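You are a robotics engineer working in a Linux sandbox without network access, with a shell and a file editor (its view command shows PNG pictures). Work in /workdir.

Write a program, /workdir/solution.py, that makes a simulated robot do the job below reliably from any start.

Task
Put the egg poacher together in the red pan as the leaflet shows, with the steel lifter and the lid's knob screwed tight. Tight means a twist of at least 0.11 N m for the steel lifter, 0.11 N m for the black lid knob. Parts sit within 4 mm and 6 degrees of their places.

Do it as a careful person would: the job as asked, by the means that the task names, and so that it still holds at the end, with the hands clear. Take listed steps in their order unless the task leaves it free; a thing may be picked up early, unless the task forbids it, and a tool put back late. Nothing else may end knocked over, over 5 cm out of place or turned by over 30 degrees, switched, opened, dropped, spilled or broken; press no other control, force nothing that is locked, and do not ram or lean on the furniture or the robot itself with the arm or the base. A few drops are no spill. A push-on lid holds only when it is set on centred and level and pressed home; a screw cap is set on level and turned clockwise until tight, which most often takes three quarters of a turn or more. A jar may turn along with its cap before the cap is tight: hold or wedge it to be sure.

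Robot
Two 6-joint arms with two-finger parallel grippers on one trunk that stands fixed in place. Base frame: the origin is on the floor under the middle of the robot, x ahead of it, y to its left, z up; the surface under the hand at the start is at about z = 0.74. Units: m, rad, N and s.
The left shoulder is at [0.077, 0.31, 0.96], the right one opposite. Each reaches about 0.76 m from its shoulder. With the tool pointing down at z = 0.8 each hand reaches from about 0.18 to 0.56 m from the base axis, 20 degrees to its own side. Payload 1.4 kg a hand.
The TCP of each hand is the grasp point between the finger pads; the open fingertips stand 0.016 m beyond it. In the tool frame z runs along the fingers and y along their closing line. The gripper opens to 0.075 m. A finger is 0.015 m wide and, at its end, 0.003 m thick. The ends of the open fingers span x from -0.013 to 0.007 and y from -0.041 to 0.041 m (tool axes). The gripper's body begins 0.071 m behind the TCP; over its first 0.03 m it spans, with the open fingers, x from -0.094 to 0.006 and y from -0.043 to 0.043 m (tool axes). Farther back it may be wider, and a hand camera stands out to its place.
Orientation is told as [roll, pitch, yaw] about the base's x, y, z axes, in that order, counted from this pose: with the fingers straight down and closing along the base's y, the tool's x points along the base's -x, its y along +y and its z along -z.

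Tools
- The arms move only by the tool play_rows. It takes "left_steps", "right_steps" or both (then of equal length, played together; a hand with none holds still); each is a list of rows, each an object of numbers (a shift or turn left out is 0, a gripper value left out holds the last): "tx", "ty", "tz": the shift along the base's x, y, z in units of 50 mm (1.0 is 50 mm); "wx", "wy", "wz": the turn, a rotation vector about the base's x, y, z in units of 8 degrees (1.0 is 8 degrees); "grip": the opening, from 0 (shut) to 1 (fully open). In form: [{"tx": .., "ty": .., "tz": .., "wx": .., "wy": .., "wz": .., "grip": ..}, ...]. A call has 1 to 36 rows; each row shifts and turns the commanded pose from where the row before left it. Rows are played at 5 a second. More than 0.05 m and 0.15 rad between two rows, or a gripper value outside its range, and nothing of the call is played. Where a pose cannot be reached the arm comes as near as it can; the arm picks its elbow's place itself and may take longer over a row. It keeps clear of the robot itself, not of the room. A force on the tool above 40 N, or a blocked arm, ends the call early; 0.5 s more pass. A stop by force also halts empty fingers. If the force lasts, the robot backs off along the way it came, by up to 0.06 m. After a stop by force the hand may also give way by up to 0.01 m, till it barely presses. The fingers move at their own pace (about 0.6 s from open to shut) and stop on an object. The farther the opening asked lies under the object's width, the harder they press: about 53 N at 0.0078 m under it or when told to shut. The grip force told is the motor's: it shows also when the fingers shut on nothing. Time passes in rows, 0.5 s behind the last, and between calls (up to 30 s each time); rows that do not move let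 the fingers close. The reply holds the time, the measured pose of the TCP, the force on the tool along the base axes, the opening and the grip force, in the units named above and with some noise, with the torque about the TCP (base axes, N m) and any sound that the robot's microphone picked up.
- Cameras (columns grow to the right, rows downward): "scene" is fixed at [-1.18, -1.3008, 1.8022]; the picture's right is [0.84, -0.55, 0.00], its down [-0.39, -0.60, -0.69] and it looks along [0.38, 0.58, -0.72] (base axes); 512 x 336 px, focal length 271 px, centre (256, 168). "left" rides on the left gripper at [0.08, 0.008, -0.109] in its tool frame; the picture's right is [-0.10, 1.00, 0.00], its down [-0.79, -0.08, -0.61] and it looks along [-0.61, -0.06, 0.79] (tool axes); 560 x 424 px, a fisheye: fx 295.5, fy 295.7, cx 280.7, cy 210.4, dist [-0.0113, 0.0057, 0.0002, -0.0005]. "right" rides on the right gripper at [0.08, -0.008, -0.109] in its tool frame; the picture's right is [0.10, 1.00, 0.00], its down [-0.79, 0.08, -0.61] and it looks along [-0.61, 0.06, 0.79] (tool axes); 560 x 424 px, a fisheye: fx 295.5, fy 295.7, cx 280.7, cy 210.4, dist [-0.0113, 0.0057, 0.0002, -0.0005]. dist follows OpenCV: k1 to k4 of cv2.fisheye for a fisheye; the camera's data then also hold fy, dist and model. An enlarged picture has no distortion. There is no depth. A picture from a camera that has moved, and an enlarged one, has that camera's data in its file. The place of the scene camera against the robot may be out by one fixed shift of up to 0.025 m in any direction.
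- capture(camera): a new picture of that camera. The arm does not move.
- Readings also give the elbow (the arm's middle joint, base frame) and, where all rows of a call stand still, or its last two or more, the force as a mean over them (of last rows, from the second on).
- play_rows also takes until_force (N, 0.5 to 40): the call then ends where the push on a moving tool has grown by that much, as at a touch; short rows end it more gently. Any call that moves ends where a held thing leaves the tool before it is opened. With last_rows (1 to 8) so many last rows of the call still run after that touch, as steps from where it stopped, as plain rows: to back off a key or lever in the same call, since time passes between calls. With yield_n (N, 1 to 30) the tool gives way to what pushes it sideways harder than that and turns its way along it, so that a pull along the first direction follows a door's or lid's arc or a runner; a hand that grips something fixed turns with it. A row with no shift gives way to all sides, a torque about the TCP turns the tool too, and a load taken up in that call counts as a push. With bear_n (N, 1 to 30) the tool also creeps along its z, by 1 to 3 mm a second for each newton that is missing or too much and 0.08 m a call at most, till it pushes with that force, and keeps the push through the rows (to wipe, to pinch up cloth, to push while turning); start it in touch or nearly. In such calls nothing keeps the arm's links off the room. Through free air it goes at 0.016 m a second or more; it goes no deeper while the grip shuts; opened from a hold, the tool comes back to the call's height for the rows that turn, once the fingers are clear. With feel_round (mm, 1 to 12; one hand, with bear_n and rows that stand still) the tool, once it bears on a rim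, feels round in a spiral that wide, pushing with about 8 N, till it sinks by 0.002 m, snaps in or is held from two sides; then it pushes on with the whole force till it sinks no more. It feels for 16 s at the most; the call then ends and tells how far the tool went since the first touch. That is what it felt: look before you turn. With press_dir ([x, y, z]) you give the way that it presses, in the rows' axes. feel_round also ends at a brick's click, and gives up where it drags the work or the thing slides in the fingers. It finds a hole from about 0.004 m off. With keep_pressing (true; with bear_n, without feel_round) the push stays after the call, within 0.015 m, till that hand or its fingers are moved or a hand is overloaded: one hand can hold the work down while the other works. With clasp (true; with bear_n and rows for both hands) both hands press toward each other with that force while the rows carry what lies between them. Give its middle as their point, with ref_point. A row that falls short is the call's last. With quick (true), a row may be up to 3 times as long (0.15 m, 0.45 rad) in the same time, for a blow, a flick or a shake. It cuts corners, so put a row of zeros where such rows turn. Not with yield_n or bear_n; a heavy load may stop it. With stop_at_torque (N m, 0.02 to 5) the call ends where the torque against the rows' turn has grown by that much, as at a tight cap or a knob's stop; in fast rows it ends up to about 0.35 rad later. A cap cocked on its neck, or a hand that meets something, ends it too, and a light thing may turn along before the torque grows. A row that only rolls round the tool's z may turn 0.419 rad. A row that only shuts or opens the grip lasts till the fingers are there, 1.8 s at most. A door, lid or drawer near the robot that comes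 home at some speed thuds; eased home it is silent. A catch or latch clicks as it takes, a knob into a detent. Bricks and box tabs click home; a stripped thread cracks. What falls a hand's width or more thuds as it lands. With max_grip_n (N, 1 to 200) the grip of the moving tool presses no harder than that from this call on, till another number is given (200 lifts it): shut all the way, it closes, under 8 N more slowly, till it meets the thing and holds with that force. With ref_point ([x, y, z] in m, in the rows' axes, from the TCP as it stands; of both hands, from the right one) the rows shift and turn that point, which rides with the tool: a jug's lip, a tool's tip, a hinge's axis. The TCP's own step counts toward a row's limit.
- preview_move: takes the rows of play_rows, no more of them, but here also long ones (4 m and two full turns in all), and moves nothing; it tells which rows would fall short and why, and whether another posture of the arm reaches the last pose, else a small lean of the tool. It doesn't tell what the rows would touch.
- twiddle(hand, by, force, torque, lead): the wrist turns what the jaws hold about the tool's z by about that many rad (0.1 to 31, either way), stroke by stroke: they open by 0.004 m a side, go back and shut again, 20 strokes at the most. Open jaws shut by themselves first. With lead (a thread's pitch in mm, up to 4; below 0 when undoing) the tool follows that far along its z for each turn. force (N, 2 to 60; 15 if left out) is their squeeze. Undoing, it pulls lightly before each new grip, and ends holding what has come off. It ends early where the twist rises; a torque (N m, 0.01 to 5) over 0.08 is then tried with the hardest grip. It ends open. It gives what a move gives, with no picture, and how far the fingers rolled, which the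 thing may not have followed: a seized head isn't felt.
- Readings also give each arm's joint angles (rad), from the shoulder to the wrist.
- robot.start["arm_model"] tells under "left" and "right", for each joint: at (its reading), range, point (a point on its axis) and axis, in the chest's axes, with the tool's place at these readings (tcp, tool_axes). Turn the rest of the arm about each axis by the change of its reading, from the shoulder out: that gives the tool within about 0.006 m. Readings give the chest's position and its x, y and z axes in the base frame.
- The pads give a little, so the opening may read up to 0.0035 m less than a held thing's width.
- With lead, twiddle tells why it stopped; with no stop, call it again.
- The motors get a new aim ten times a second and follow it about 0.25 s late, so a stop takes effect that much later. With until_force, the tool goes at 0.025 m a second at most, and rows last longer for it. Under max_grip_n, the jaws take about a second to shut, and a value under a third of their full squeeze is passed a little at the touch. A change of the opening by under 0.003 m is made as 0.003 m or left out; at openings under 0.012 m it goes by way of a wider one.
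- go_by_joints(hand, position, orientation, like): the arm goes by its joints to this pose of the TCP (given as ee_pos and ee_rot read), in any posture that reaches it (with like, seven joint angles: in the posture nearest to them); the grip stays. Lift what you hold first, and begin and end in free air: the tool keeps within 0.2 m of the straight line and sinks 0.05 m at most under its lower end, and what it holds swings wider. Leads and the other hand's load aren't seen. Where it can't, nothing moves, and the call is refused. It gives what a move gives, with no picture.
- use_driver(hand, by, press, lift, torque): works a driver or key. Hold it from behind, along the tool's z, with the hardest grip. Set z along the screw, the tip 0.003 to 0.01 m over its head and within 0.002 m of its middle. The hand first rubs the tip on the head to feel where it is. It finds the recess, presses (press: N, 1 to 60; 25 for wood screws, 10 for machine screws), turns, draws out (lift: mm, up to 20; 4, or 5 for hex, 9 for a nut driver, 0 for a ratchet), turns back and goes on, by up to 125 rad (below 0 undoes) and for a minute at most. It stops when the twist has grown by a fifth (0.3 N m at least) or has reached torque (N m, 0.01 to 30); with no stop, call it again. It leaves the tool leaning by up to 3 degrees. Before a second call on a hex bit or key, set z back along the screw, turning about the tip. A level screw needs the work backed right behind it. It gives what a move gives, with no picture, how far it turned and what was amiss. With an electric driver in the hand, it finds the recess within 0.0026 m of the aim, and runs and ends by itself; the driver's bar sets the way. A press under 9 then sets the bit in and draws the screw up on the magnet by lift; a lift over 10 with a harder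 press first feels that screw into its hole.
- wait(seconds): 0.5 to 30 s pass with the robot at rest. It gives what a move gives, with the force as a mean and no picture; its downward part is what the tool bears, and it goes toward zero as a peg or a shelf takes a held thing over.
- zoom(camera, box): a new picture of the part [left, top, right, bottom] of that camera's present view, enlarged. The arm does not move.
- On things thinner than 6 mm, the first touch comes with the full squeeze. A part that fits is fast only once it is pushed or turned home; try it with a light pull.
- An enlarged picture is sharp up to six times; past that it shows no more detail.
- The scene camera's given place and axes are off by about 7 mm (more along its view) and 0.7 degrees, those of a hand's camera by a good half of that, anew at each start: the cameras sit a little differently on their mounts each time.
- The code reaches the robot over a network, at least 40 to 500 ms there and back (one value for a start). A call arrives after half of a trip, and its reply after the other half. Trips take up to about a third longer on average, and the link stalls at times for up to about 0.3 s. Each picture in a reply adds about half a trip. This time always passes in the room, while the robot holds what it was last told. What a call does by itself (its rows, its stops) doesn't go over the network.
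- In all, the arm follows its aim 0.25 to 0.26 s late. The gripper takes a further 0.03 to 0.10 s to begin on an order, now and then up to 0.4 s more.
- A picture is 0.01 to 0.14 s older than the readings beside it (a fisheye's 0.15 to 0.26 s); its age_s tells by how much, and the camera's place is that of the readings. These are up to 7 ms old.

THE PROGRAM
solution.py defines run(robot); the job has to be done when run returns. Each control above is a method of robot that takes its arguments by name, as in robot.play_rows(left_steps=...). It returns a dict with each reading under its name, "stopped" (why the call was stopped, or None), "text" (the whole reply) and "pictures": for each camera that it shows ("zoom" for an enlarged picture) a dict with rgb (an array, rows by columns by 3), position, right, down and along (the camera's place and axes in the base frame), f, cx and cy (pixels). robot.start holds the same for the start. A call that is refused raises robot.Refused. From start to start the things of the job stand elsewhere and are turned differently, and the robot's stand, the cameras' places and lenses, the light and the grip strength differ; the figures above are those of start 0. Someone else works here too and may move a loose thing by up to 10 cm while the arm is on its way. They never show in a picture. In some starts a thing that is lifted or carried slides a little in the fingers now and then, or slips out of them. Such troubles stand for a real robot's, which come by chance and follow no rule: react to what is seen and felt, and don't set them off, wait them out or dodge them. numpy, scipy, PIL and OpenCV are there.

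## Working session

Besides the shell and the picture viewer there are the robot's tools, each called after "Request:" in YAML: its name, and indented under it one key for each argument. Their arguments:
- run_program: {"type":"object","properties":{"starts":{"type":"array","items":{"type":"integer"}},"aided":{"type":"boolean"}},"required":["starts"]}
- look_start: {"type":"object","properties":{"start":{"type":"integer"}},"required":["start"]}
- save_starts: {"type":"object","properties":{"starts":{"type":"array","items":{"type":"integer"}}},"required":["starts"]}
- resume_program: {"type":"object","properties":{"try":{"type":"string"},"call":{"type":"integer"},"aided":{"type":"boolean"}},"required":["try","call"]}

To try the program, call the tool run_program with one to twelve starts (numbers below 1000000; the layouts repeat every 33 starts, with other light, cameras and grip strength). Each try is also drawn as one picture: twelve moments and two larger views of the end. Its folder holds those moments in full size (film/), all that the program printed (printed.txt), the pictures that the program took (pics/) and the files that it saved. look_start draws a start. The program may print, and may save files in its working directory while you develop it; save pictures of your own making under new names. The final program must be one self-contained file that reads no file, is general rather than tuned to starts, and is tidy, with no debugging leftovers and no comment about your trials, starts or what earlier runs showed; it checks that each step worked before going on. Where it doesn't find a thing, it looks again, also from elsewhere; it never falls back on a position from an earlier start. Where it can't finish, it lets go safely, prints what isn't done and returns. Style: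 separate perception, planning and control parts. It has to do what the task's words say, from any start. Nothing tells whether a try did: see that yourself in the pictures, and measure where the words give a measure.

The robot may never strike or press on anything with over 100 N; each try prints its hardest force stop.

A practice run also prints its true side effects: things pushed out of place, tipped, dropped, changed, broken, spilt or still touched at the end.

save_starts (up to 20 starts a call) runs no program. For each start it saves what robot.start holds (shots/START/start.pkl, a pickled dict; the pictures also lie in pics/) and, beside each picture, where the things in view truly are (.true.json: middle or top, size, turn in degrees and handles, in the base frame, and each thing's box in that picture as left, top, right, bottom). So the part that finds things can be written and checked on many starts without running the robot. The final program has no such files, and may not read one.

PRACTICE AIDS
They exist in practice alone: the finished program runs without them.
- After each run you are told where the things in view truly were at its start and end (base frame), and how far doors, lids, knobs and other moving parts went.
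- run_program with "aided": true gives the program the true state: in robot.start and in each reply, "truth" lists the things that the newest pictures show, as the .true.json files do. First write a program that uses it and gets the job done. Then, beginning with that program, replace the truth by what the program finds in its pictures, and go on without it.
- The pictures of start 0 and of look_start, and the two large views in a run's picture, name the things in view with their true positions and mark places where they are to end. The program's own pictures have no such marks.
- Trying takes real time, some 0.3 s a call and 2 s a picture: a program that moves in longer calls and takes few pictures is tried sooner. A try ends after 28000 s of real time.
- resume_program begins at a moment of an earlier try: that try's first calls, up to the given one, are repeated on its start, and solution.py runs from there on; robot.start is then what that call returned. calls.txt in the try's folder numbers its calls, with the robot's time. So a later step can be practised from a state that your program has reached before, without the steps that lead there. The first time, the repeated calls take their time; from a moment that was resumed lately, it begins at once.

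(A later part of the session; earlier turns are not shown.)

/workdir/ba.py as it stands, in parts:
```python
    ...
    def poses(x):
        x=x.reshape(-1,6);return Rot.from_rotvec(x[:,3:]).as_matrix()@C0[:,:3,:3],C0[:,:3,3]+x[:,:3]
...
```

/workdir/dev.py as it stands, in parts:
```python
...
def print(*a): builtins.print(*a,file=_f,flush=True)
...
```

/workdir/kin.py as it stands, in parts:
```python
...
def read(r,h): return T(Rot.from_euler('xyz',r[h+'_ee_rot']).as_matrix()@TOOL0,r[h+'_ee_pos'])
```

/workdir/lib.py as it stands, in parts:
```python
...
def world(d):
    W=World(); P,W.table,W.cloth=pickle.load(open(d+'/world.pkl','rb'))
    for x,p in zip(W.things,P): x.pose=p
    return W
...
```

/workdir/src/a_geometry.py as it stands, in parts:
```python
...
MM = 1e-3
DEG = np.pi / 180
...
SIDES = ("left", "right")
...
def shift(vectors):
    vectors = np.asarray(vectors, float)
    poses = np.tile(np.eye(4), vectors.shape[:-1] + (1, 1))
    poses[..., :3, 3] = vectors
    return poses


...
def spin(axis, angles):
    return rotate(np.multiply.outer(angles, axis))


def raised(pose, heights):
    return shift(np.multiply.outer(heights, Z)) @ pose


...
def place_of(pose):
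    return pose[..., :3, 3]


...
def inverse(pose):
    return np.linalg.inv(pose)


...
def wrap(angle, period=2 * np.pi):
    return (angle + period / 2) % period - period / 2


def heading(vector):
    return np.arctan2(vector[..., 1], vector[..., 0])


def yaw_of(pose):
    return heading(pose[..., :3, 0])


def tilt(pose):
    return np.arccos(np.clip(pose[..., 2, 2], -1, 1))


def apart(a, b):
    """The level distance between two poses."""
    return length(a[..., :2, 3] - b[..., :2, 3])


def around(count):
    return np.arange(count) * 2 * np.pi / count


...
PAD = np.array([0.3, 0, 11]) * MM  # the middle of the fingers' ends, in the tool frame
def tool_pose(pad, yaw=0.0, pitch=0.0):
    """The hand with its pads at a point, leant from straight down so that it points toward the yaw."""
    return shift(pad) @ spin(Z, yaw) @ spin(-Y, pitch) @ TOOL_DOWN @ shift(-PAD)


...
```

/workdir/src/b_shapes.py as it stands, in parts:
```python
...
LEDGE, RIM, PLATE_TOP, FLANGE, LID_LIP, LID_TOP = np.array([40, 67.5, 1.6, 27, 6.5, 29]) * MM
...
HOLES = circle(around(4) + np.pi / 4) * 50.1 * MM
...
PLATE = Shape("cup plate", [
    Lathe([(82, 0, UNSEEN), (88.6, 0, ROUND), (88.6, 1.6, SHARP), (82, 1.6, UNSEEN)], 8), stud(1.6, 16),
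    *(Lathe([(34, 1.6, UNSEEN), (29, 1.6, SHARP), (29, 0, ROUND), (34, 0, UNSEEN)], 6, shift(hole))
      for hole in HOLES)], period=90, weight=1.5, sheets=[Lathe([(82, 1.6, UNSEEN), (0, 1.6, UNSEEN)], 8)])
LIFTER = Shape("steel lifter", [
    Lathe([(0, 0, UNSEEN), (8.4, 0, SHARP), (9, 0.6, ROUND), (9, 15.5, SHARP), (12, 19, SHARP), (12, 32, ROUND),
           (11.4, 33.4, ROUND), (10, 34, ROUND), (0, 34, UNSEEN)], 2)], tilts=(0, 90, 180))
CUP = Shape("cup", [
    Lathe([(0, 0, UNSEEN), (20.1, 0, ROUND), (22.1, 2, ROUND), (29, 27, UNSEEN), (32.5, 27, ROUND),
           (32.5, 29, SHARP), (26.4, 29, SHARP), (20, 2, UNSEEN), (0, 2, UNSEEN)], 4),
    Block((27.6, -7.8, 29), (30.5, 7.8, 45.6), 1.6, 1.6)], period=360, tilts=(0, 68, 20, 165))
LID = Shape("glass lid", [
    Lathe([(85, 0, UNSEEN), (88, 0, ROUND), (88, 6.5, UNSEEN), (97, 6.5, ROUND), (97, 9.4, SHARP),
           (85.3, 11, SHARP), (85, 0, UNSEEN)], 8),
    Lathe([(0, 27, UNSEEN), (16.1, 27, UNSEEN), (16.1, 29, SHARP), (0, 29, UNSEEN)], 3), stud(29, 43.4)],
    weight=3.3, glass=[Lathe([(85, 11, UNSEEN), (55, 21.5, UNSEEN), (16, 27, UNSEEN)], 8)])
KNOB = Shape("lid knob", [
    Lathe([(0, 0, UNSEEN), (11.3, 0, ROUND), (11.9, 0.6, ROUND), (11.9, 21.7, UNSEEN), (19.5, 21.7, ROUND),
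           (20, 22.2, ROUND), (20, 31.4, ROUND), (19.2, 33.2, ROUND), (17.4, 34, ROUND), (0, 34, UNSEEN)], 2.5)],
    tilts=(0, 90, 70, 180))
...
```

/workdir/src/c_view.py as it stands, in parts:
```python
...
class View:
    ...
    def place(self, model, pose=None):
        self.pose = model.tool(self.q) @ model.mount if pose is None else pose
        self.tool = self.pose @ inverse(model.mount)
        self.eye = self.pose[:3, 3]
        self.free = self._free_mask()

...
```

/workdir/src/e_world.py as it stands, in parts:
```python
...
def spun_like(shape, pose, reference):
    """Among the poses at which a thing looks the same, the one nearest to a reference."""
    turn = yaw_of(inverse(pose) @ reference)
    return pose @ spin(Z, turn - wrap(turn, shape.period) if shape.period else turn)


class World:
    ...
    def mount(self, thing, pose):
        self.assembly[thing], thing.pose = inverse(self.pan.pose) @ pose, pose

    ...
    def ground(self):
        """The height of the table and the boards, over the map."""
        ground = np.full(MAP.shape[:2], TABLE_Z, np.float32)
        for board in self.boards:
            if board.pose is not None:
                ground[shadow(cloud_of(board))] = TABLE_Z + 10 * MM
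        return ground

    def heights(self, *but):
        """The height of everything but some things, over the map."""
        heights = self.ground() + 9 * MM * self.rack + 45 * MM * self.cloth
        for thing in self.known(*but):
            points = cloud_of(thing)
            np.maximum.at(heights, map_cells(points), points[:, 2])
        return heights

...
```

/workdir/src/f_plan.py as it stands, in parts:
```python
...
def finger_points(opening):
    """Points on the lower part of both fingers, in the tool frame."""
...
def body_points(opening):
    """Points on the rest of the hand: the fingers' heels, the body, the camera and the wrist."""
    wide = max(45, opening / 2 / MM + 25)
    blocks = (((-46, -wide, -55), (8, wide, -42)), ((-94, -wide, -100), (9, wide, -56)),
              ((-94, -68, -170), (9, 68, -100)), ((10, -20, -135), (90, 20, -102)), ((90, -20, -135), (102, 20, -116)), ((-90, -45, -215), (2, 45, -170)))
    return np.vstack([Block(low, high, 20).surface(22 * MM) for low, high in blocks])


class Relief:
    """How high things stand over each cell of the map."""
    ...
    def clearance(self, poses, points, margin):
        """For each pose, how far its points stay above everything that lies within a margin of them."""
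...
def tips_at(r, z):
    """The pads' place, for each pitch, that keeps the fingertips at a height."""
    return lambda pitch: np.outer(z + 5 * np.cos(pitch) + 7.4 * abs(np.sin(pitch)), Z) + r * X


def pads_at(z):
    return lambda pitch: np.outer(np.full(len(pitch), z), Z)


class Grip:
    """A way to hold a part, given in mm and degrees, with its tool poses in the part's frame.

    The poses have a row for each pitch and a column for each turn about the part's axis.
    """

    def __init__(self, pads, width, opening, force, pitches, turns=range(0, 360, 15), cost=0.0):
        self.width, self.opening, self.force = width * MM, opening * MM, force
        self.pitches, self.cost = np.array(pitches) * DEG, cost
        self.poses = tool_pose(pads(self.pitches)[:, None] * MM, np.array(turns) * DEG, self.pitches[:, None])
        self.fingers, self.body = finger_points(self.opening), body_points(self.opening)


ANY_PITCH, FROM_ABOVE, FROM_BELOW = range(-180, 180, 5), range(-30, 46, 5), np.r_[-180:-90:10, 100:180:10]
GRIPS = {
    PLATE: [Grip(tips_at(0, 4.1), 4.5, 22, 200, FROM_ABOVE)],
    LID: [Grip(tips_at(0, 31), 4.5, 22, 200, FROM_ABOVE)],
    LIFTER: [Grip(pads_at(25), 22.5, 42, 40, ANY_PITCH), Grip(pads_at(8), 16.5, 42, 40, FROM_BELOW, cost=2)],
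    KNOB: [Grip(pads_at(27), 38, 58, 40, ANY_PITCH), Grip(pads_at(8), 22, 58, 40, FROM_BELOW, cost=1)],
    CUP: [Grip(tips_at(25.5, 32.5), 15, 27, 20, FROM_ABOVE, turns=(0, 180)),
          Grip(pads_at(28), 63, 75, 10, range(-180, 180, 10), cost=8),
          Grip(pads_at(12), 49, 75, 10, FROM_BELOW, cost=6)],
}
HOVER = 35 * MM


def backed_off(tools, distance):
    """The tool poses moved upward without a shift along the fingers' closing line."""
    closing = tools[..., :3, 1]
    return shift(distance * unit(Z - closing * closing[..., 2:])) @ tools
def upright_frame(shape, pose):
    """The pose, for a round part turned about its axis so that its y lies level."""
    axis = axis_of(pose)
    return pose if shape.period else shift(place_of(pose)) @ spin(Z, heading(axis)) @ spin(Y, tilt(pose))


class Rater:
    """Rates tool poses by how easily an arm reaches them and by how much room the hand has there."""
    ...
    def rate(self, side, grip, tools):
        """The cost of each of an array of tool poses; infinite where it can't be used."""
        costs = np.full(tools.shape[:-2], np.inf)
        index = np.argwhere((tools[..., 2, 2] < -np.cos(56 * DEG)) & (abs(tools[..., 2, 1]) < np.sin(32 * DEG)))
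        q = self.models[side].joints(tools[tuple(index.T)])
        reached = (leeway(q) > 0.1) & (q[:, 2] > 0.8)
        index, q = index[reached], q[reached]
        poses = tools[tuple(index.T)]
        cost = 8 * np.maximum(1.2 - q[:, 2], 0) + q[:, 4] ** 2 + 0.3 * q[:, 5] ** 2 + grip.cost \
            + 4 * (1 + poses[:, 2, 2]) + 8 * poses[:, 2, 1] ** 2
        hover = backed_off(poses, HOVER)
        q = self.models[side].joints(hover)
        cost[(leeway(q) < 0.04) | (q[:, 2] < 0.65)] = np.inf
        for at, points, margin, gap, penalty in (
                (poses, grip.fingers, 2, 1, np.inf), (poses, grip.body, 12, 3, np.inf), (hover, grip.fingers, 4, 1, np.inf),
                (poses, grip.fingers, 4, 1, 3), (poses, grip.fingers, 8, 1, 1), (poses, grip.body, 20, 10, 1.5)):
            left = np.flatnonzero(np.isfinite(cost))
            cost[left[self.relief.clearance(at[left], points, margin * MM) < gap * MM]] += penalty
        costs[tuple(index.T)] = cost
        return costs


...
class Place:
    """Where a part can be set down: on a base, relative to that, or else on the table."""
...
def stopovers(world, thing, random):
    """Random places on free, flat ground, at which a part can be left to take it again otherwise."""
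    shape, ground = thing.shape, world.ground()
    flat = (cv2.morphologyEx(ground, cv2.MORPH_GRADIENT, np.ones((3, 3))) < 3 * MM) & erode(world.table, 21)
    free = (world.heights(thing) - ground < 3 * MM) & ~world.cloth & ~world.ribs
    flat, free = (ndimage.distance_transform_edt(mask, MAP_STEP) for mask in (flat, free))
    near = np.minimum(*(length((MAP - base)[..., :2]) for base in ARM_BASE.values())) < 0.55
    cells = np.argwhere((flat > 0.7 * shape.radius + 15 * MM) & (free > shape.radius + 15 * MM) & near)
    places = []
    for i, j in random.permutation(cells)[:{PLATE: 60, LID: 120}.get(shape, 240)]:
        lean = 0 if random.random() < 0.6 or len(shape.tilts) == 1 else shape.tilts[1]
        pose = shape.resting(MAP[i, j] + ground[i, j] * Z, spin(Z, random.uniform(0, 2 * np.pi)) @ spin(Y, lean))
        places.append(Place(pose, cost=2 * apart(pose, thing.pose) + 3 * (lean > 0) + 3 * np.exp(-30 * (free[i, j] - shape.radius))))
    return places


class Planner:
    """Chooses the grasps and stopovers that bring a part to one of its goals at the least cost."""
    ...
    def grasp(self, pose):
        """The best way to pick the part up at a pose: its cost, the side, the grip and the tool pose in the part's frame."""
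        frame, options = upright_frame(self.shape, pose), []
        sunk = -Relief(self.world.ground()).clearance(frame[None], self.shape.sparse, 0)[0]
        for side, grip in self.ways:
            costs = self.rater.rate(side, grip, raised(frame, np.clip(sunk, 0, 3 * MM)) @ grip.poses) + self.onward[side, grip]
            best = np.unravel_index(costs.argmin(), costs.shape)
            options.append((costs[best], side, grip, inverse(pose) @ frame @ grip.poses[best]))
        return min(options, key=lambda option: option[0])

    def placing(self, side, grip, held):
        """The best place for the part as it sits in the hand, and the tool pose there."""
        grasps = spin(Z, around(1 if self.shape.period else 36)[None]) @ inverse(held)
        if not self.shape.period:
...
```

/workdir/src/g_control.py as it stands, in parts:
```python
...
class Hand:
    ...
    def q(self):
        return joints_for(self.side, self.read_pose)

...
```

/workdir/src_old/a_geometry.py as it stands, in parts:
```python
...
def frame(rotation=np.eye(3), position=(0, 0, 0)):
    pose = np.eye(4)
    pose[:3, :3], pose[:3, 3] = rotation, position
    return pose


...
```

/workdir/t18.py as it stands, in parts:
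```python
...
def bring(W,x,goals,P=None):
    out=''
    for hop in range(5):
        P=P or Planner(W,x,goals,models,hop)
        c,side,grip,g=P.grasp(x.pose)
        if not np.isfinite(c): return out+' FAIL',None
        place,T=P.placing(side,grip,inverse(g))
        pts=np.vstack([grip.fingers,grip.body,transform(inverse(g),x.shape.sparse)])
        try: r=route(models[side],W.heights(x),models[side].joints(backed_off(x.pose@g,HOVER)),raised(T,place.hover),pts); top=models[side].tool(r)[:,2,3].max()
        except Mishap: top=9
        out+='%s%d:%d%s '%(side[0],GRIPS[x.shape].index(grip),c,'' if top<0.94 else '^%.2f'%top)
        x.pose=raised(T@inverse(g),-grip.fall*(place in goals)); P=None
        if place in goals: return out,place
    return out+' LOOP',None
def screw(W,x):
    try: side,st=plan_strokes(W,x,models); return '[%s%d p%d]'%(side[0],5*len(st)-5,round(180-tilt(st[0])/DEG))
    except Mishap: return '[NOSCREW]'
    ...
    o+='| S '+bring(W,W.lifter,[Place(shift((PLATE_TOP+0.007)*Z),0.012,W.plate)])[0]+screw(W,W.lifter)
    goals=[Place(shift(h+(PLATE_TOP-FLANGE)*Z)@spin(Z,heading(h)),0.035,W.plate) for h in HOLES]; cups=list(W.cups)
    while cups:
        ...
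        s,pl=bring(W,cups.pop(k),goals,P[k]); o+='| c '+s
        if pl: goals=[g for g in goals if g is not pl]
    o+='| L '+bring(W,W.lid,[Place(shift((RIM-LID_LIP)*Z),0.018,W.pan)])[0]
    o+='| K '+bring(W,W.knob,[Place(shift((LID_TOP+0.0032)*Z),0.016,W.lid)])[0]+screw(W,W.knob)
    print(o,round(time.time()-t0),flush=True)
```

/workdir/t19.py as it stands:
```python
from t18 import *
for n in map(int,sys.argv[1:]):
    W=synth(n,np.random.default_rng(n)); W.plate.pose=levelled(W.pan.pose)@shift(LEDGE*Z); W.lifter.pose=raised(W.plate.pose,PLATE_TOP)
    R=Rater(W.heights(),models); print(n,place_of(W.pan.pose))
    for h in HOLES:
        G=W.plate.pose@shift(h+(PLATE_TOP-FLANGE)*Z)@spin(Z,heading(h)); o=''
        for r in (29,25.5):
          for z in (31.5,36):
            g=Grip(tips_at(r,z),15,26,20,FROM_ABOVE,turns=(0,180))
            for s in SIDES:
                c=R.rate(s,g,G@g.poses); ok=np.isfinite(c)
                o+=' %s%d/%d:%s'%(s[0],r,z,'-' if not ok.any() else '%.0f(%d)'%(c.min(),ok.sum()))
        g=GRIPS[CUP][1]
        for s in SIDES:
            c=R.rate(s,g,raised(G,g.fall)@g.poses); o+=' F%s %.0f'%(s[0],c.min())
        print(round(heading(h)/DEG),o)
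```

```bash
cd /workdir; cat $(ls -d runs/* | tail -1)/log.txt | cut -c1-200
```

```text
[ 0.87  0.9   1.19  1.05  0.   -0.01]
touch 0 t 17.4 [0.3412, 0.6208, 0.7581]  F [-1.2  0.6 -0.4] M [-0.01  0.   -0.01] 0.0421 0.0 None
  pad [340.98 620.55 747.1 ] lean 0.20393108096999413 model gaps [2.03] [59.87]
[ 0.75  0.62  2.06 -0.51  0.03  0.01]
touch 55 t 34.1 [0.4444, 0.6348, 0.7643]  F [-0.5 -1.2  0.5] M [ 0.   -0.07 -0.02] 0.0421 0.0 None
  pad [451.18 640.52 757.81] lean 55.29606051584514 model gaps [8.72] [6.37]
[ 0.75  0.63  2.2  -0.84  0.04  0.01]
touch 65 t 49.9 [0.4471, 0.6379, 0.7886]  F [-0.7  0.8 -0.7] M [ 0.01 -0.02  0.04] 0.0421 0.0 None
  pad [454.73 644.33 784.05] lean 66.88946450043944 model gaps [35.16] [0.25]
[ 1.2   1.04  1.31  1.23  0.68 -0.97]
touch -45 t 66.0 [0.325, 0.586, 0.7705]  F [-0.3  0.7  0.1] M [-0.01 -0.01 -0.02] 0.0421 0.0 None
  pad [330.15 579.85 762.96] lean 44.942905017979655 model gaps [14.04] [3.74]
[ 1.28  1.05  1.42  1.27  0.78 -0.83]
touch -54 t 77.4 [0.2934, 0.5666, 0.7858]  F [-0.3  1.1  0.2] M [-0.03  0.02  0.01] 0.0421 0.1 None
  pad [299.49 559.82 779.59] lean 54.103761314468926 model gaps [30.47] [2.42]
touch t 91.4 [0.3975, 0.6278, 0.759] [0. 0. 0. 0. 0. 0.] F [0.1 0.3 0.9] M [ 0.   -0.01 -0.01] 0.02 0.0 None
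  bear -4 t 93.6 [0.3971, 0.6276, 0.758] [-0.39 -0.19 -0.98  0.06  0.35  0.3 ] F [-0.3 -0.6  3.9] M [-0.02 -0.03  0.03] 0.02 0.0 None
  bear -10 t 96.0 [0.3962, 0.6274, 0.7569] [-1.29 -0.39 -2.09  0.06  0.35  0.41] F [-0.3  1.  10.6] M [-0.09 -0.04  0.01] 0.02 0.1 None
  bear 0 t 98.6 [0.3976, 0.6284, 0.759] [0.1  0.69 0.   0.2  0.02 0.28] F [ 0.5  0.3 -0.1] M [-0.01  0.01  0.02] 0.02 0.1 None
touch t 111.3 [0.494, 0.6386, 0.7587] [0. 0. 0. 0. 0. 0.] F [-0.3  0.1  1.8] M [ 0.    0.01 -0.01] 0.02 0.1 None
  bear -4 t 113.5 [0.4932, 0.6385, 0.7576] [-0.8  -0.19 -1.09 -0.09  0.22  0.25] F [-1.7 -0.4  5.1] M [-0.03  0.02 -0.05] 0.02 0.6 None
  bear -10 t 115.9 [0.4921, 0.6387, 0.756] [-1.88  0.   -2.71 -0.18  0.2   0.36] F [-1.2 -0.3 11.6] M [-0.04  0.02 -0.02] 0.02 0.1 None
  bear 0 t 118.5 [0.4936, 0.6376, 0.7585] [-0.31 -1.08 -0.19 -0.25  0.07 -0.11] F [ 0.2 -0.1  0.5] M [0.   0.02 0.  ] 0.02 0.1 None
touch t 134.0 [0.3005, 0.6188, 0.7586] [0. 0. 0. 0. 0. 0.] F [-0.5  0.7 -0.4] M [-0.01  0.03 -0.01] 0.02 0.2 None
  bear -4 t 136.2 [0.3009, 0.618, 0.7571] [ 0.39 -0.83 -1.48  0.13 -0.09 -0.13] F [-0.4  0.6  4.2] M [ 0.   -0.05 -0.02] 0.02 0.1 None
  bear -10 t 138.6 [0.2998, 0.6182, 0.7566] [-0.7  -0.63 -1.99  0.24 -0.06 -0.02] F [-0.6  1.  10. ] M [ 0.01 -0.1  -0.01] 0.02 0.0 None
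  bear 0 t 141.1 [0.3008, 0.6177, 0.7585] [ 0.29 -1.09 -0.09 -0.19  0.08 -0.21] F [-0.7  0.   0.2] M [ 0.01  0.   -0.02] 0.02 0.0 None
```

```bash
cd /workdir; python3 - <<'E'
def sub(f,a,b):
    s=open(f).read(); assert s.count(a)==1,(f,a,s.count(a)); open(f,'w').write(s.replace(a,b))
g='src/f_plan.py'
s=open(g).read()
a=s.index('class Grip:'); b=s.index('HOVER = 35')
s=s[:a]+'''class Grip:
    """A way to hold a part, given in mm and degrees, with its tool poses in the part's frame.

    The poses have a row for each pitch and a column for each turn about the part's axis.
    A roll of 90 closes the fingers along that axis.
    """

    def __init__(self, pads, width, opening, force, pitches, turns=range(0, 360, 15), roll=0, cost=0.0):
        self.width, self.opening, self.force, self.cost = width * MM, opening * MM, force, cost
        pitches, turns = np.array(pitches)[:, None] * DEG, np.array(turns) * DEG
        self.poses = shift(pads(pitches)[:, None] * MM) @ spin(Z, turns) @ spin(X, roll * DEG) @ tool_pose(0 * Z, 0, pitches)
        self.fingers, self.body = finger_points(self.opening), body_points(self.opening)


ANY_PITCH, FROM_ABOVE, FROM_BELOW = range(-180, 180, 5), range(-30, 51, 5), np.r_[-180:-115:5, 120:180:5]
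GRIPS = {
    PLATE: [Grip(tips_at(0, 4.1), 4.5, 22, 200, FROM_ABOVE)],
    LID: [Grip(tips_at(0, 31), 4.5, 22, 200, FROM_ABOVE)],
    LIFTER: [Grip(pads_at(25), 22.5, 38, 40, ANY_PITCH),
             Grip(pads_at(8), 16.5, 31, 40, FROM_BELOW, cost=2),
             Grip(pads_at(17), 32.5, 47, 30, [0], range(0, 360, 5), roll=90, cost=2)],
    KNOB: [Grip(pads_at(27), 38, 55, 40, ANY_PITCH),
           Grip(pads_at(8), 22, 35, 40, FROM_BELOW, cost=1),
           Grip(pads_at(17), 32.5, 53, 30, [0], range(0, 360, 5), roll=90, cost=4)],
    CUP: [Grip(tips_at(25.5, 32.5), 15, 27, 20, FROM_ABOVE, turns=(0, 180)),
          Grip(pads_at(28), 63, 75, 10, range(-180, 180, 5), range(0, 360, 10), cost=8),
          Grip(pads_at(12), 49, 75, 10, FROM_BELOW, cost=8)],
}
'''+s[b:]
open(g,'w').write(s)
sub(g,"(q[:, 2] > 0.8)","(q[:, 2] > 0.68)")
sub(g,"(q[:, 2] < 0.65)","(q[:, 2] < 0.55)")
sub(g,"cost = 8 * np.maximum(1.2 - q[:, 2], 0) + q","cost = 25 * np.maximum(1.2 - q[:, 2], 0) ** 2 + q")
sub(g,"((-46, -wide, -55), (8, wide, -42)), ((-94, -wide, -100), (9, wide, -56))","((-46, -wide, -54), (8, wide, -42)), ((-94, -wide, -100), (9, wide, -54))")
sub(g,'''        frame, options = upright_frame(self.shape, pose), []
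        sunk = -Relief(self.world.ground()).clearance(frame[None], self.shape.sparse, 0)[0]
        for side, grip in self.ways:
            costs = self.rater.rate(side, grip, raised(frame, np.clip(sunk, 0, 3 * MM)) @ grip.poses) + self.onward[side, grip]
            best = np.unravel_index(costs.argmin(), costs.shape)
            options.append((costs[best], side, grip, inverse(pose) @ frame @ grip.poses[best]))
        return min(options, key=lambda option: option[0])
''','''        frame, options = upright_frame(self.shape, pose), []
        sunk = np.clip(-Relief(self.world.ground()).clearance(frame[None], self.shape.sparse, 0)[0], 0, 3 * MM)
        skews = (0, 10, -10, 20, -20) if self.shape in (LIFTER, KNOB) and np.sin(tilt(pose)) > 0.9 else (0,)
        for (side, grip), skew in itertools.product(self.ways, skews):
            pads = shift(place_of(frame @ grip.poses @ shift(PAD)))
            tools = pads @ spin(Z, skew * DEG) @ inverse(pads) @ frame @ grip.poses
            costs = self.rater.rate(side, grip, raised(tools, sunk)) + self.onward[side, grip] + (skew / 5) ** 2
            best = np.unravel_index(costs.argmin(), costs.shape)
            options.append((costs[best], side, grip, inverse(pose) @ tools[best]))
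        return min(options, key=lambda option: option[0])
''')
s=open('t18.py').read()
s=s.replace("x.pose=raised(T@inverse(g),-grip.fall*(place in goals)); P=None","x.pose=spun_like(x.shape,place.pose,T@inverse(g)); P=None")
s=s.replace("out+='%s%d:%d%s '%(side[0],GRIPS[x.shape].index(grip),c,","out+='%s%d%s:%d%s '%(side[0],GRIPS[x.shape].index(grip),'f'*(place.fall>0),c,")
s=s.replace("W.ribs","W.rack")
s=s.replace("goals=[Place(shift(h+(PLATE_TOP-FLANGE)*Z)@spin(Z,heading(h)),0.035,W.plate) for h in HOLES]","goals=[Place(shift(h+(PLATE_TOP-FLANGE)*Z)@spin(Z,heading(h)),0.035,W.plate,c,f) for h in HOLES for c,f in ((0,0),(5,0.009))]")
s=s.replace("if g is not pl]","if apart(g.pose,pl.pose)>0.01]")
open('t18.py','w').write(s)
s=open('t19.py').read()
a=s.index('        for r in'); b=s.index('        print(round')
s=s[:a]+'''        for k in (0,1):
          for f in (0,0.009):
            for s in SIDES:
                g=GRIPS[CUP][k]; c=R.rate(s,g,raised(G,f)@g.poses); ok=np.isfinite(c)
                if ok.any(): o+=' %s%d%s:%.0f(%d)'%(s[0],k,'f'*(f>0),c.min(),ok.sum())
'''+s[b:]
open('t19.py','w').write(s)
E
python3 t19.py 12 13 21 17 2; export OMP_NUM_THREADS=1; (timeout 500 python3 t18.py 6 12 14 16 > o1.txt 2>&1 & timeout 500 python3 t18.py 9 13 27 31 > o2.txt 2>&1; wait); cat o1.txt o2.txt
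```

```text
12 [0.53 0.04 0.74]
45  l0:14(1) r0:10(1) l0f:13(2) r0f:9(1) l1f:9(13) r1f:11(5)
135  l0:5(2) l0f:4(8) l1f:8(36)
-135  r0f:4(6) l1f:12(15) r1f:8(22)
-45  l0:5(3) l0f:5(3) l1f:9(20) r1f:13(1)
13 [0.58 0.14 0.74]
45  l0:11(2) l0f:9(1) l1f:9(11)
135  l0:6(1) l0f:4(7) l1f:8(30)
-135  l0f:6(5) r0f:7(1) l1f:10(18) r1f:16(1)
-45  l0:7(3) l0f:5(2) l1f:9(16)
21 [ 0.57 -0.04  0.74]
45  r0:8(1) r0f:7(1) r1f:10(10)
135  l0f:4(4) l1f:9(13) r1f:18(1)
-135  r0f:4(3) r1f:8(23)
-45  r1f:11(3)
17 [0.56 0.12 0.74]
45  l0:8(3) l0f:7(6) l1f:9(19)
135  l0:4(2) l0f:4(5) l1f:8(39)
-135  l0:8(2) l0f:6(7) r0f:5(3) l1f:10(56) r1f:10(6)
-45  l0:5(3) l0f:5(3) l1f:9(25)
2 [ 0.52 -0.    0.74]
45  r0:6(3) r0f:5(3) l1f:10(11) r1f:9(20)
135  l0:5(2) l0f:4(6) l1f:8(33) r1f:13(13)
-135  r0:5(2) r0f:4(6) l1f:11(11) r1f:8(34)
-45  l0:6(3) l0f:5(3) l1f:9(20) r1f:10(11)
Traceback (most recent call last):
  File "/workdir/t18.py", line 45, in <module>
    o+='P '+bring(W,W.plate,[Place(shift(LEDGE*Z)@spin(Z,a),0.036,W.pan) for a in around(4)])[0]
            ~~~~~^^^^^^^^^^^^^^^^^^^^^^^^^^^^^^^^^^^^^^^^^^^^^^^^^^^^^^^^^^^^^^^^^^^^^^^^^^^^
  File "/workdir/t18.py", line 28, in bring
    P=P or Planner(W,x,goals,models,hop)
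           ~~~~~~~^^^^^^^^^^^^^^^^^^^^^^
  File "src", line 1261, in __init__
  File "src", line 1243, in stopovers
AttributeError: 'World' object has no attribute 'ribs'
Traceback (most recent call last):
  File "/workdir/t18.py", line 45, in <module>
    o+='P '+bring(W,W.plate,[Place(shift(LEDGE*Z)@spin(Z,a),0.036,W.pan) for a in around(4)])[0]
            ~~~~~^^^^^^^^^^^^^^^^^^^^^^^^^^^^^^^^^^^^^^^^^^^^^^^^^^^^^^^^^^^^^^^^^^^^^^^^^^^^
  File "/workdir/t18.py", line 28, in bring
    P=P or Planner(W,x,goals,models,hop)
           ~~~~~~~^^^^^^^^^^^^^^^^^^^^^^
  File "src", line 1261, in __init__
  File "src", line 1243, in stopovers
AttributeError: 'World' object has no attribute 'ribs'
```

```bash
cd /workdir; sed -i 's/world.ribs/world.rack/' src/f_plan.py; cat >> src/f_plan.py <<'E'


def seats(world, thing):
    """The places where a part belongs. The screwed parts stop short of them, where their threads begin."""
    if thing is world.plate:
        turns = yaw_of(world.pan.pose) + around(4) - yaw_of(thing.pose)
        return [Place(shift(LEDGE * Z) @ spin(Z, a), 36 * MM, world.pan, abs(wrap(turn))) for a, turn in zip(around(4), turns)]
    if thing is world.lifter:
        return [Place(shift((PLATE_TOP + 7 * MM) * Z), 13 * MM, world.plate)]
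    if thing is world.lid:
        return [Place(shift((RIM - LID_LIP) * Z), 18 * MM, world.pan)]
    if thing is world.knob:
        return [Place(shift((LID_TOP + 3 * MM) * Z), 17 * MM, world.lid)]
    places = [Place(shift(hole + (PLATE_TOP - FLANGE) * Z) @ spin(Z, heading(hole)), 35 * MM - fall, world.plate, cost, fall)
              for hole in HOLES for cost, fall in ((0, 0), (4, 9 * MM))]
    return [p for p in places if all(apart(p.pose, cup.pose) > 0.02 for cup in world.cups if cup in world.assembly)]


def awkward_first(world, thing, places, models):
    """The holes that a cup held by its tab can hardly reach, if there are any: they need their neighbours empty."""
    rater, grip = Rater(world.heights(thing), models), GRIPS[CUP][0]
    easy = [p for p in places if min(rater.rate(side, grip, p.release @ grip.poses).min() for side in SIDES) < 9]
    return [p for p in places if all(apart(p.pose, other.pose) > 0.02 for other in easy)] or places
E
python3 - <<'E'
s=open('t18.py').read()
a=s.index("    o+='P '"); b=s.index("    print(o,round")
s=s[:a]+'''    def do(x,P=None):
        s,pl=bring(W,x,P.goals if P else seats(W,x),P)
        if pl: W.mount(x,pl.pose)
        return s
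    o+='P '+do(W.plate)+'| S '+do(W.lifter)+screw(W,W.lifter); cups=list(W.cups)
    while cups:
        goals=awkward_first(W,cups[0],seats(W,cups[0]),models)
        P=[Planner(W,c,goals,models) for c in cups]; k=np.argmin([p.grasp(c.pose)[0] for p,c in zip(P,cups)])
        o+='| c '+do(cups.pop(k),P[k])
    o+='| L '+do(W.lid)+'| K '+do(W.knob)+screw(W,W.knob)
'''+s[b:]
open('t18.py','w').write(s)
E
export OMP_NUM_THREADS=1; (timeout 560 python3 t18.py 6 12 14 16 > o1.txt 2>&1 & timeout 560 python3 t18.py 9 21 27 31 > o2.txt 2>&1; wait); cat o1.txt o2.txt
```

```text
6: P l0:0 | S l0:33 l0:15 l0:0 [l140 p5]| c l0:4 | c l0:5 | c l0f:8 | c r0:21 l0:8 | L r0:2 | K r1:41 r0:15 l0:0 [l140 p5] 152
12: P l0:0 | S l0:18 l0:0 [l110 p40]| c r0:11 | c l0:5 | c r0f:9 | c r1:38 l0:6 | L r0:1 | K l0:1 [l100 p40] 97
14: P l0:0 | S l0:33 l0:16 l0:0 [l140 p5]| c l0:4 | c l0:5 | c l0:5 | c l0f:10 | L r0:3 | K l2:41 r0:15 l0:0 [l140 p5] 122
16: P l0:0 | S l0:25 l0:0 [l140 p15]| c l0:4 | c l0:4 | c l0:7 | c l0:8 | L l0:3 | K l0:6 [l140 p20] 88
9: P l0:0 | S l2:39 l0:16 l0:0 [l140 p5]| c r0:6 | c r0:9 | c r0:18 r0:5 | c l0:20 l0:4 | L r0:0 | K r0:0 [l140 p10] 136
21: P l0:2 | S l0:35 l0:18 r0:1 [r90 p40]| c r1f:26 | c r0:9 | c l0:23 r0f:8 | c r0:23 l0f:8 | L r0:1 | K r0:2 [r80 p40] 98
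27: P l0:0 | S l0:38 l0:16 l0:0 [l130 p25]| c l0:4 | c l0:4 | c l0:5 | c r0:19 l0:6 | L r0:3 | K l0:2 [l120 p30] 111
31: P l0:1 | S l0:42 l0:16 l0:0 [l110 p40]| c r0:11 | c l0:4 | c l0:7 | c r0f:8 | L r0:1 | K l0:1 [l100 p40] 95
```

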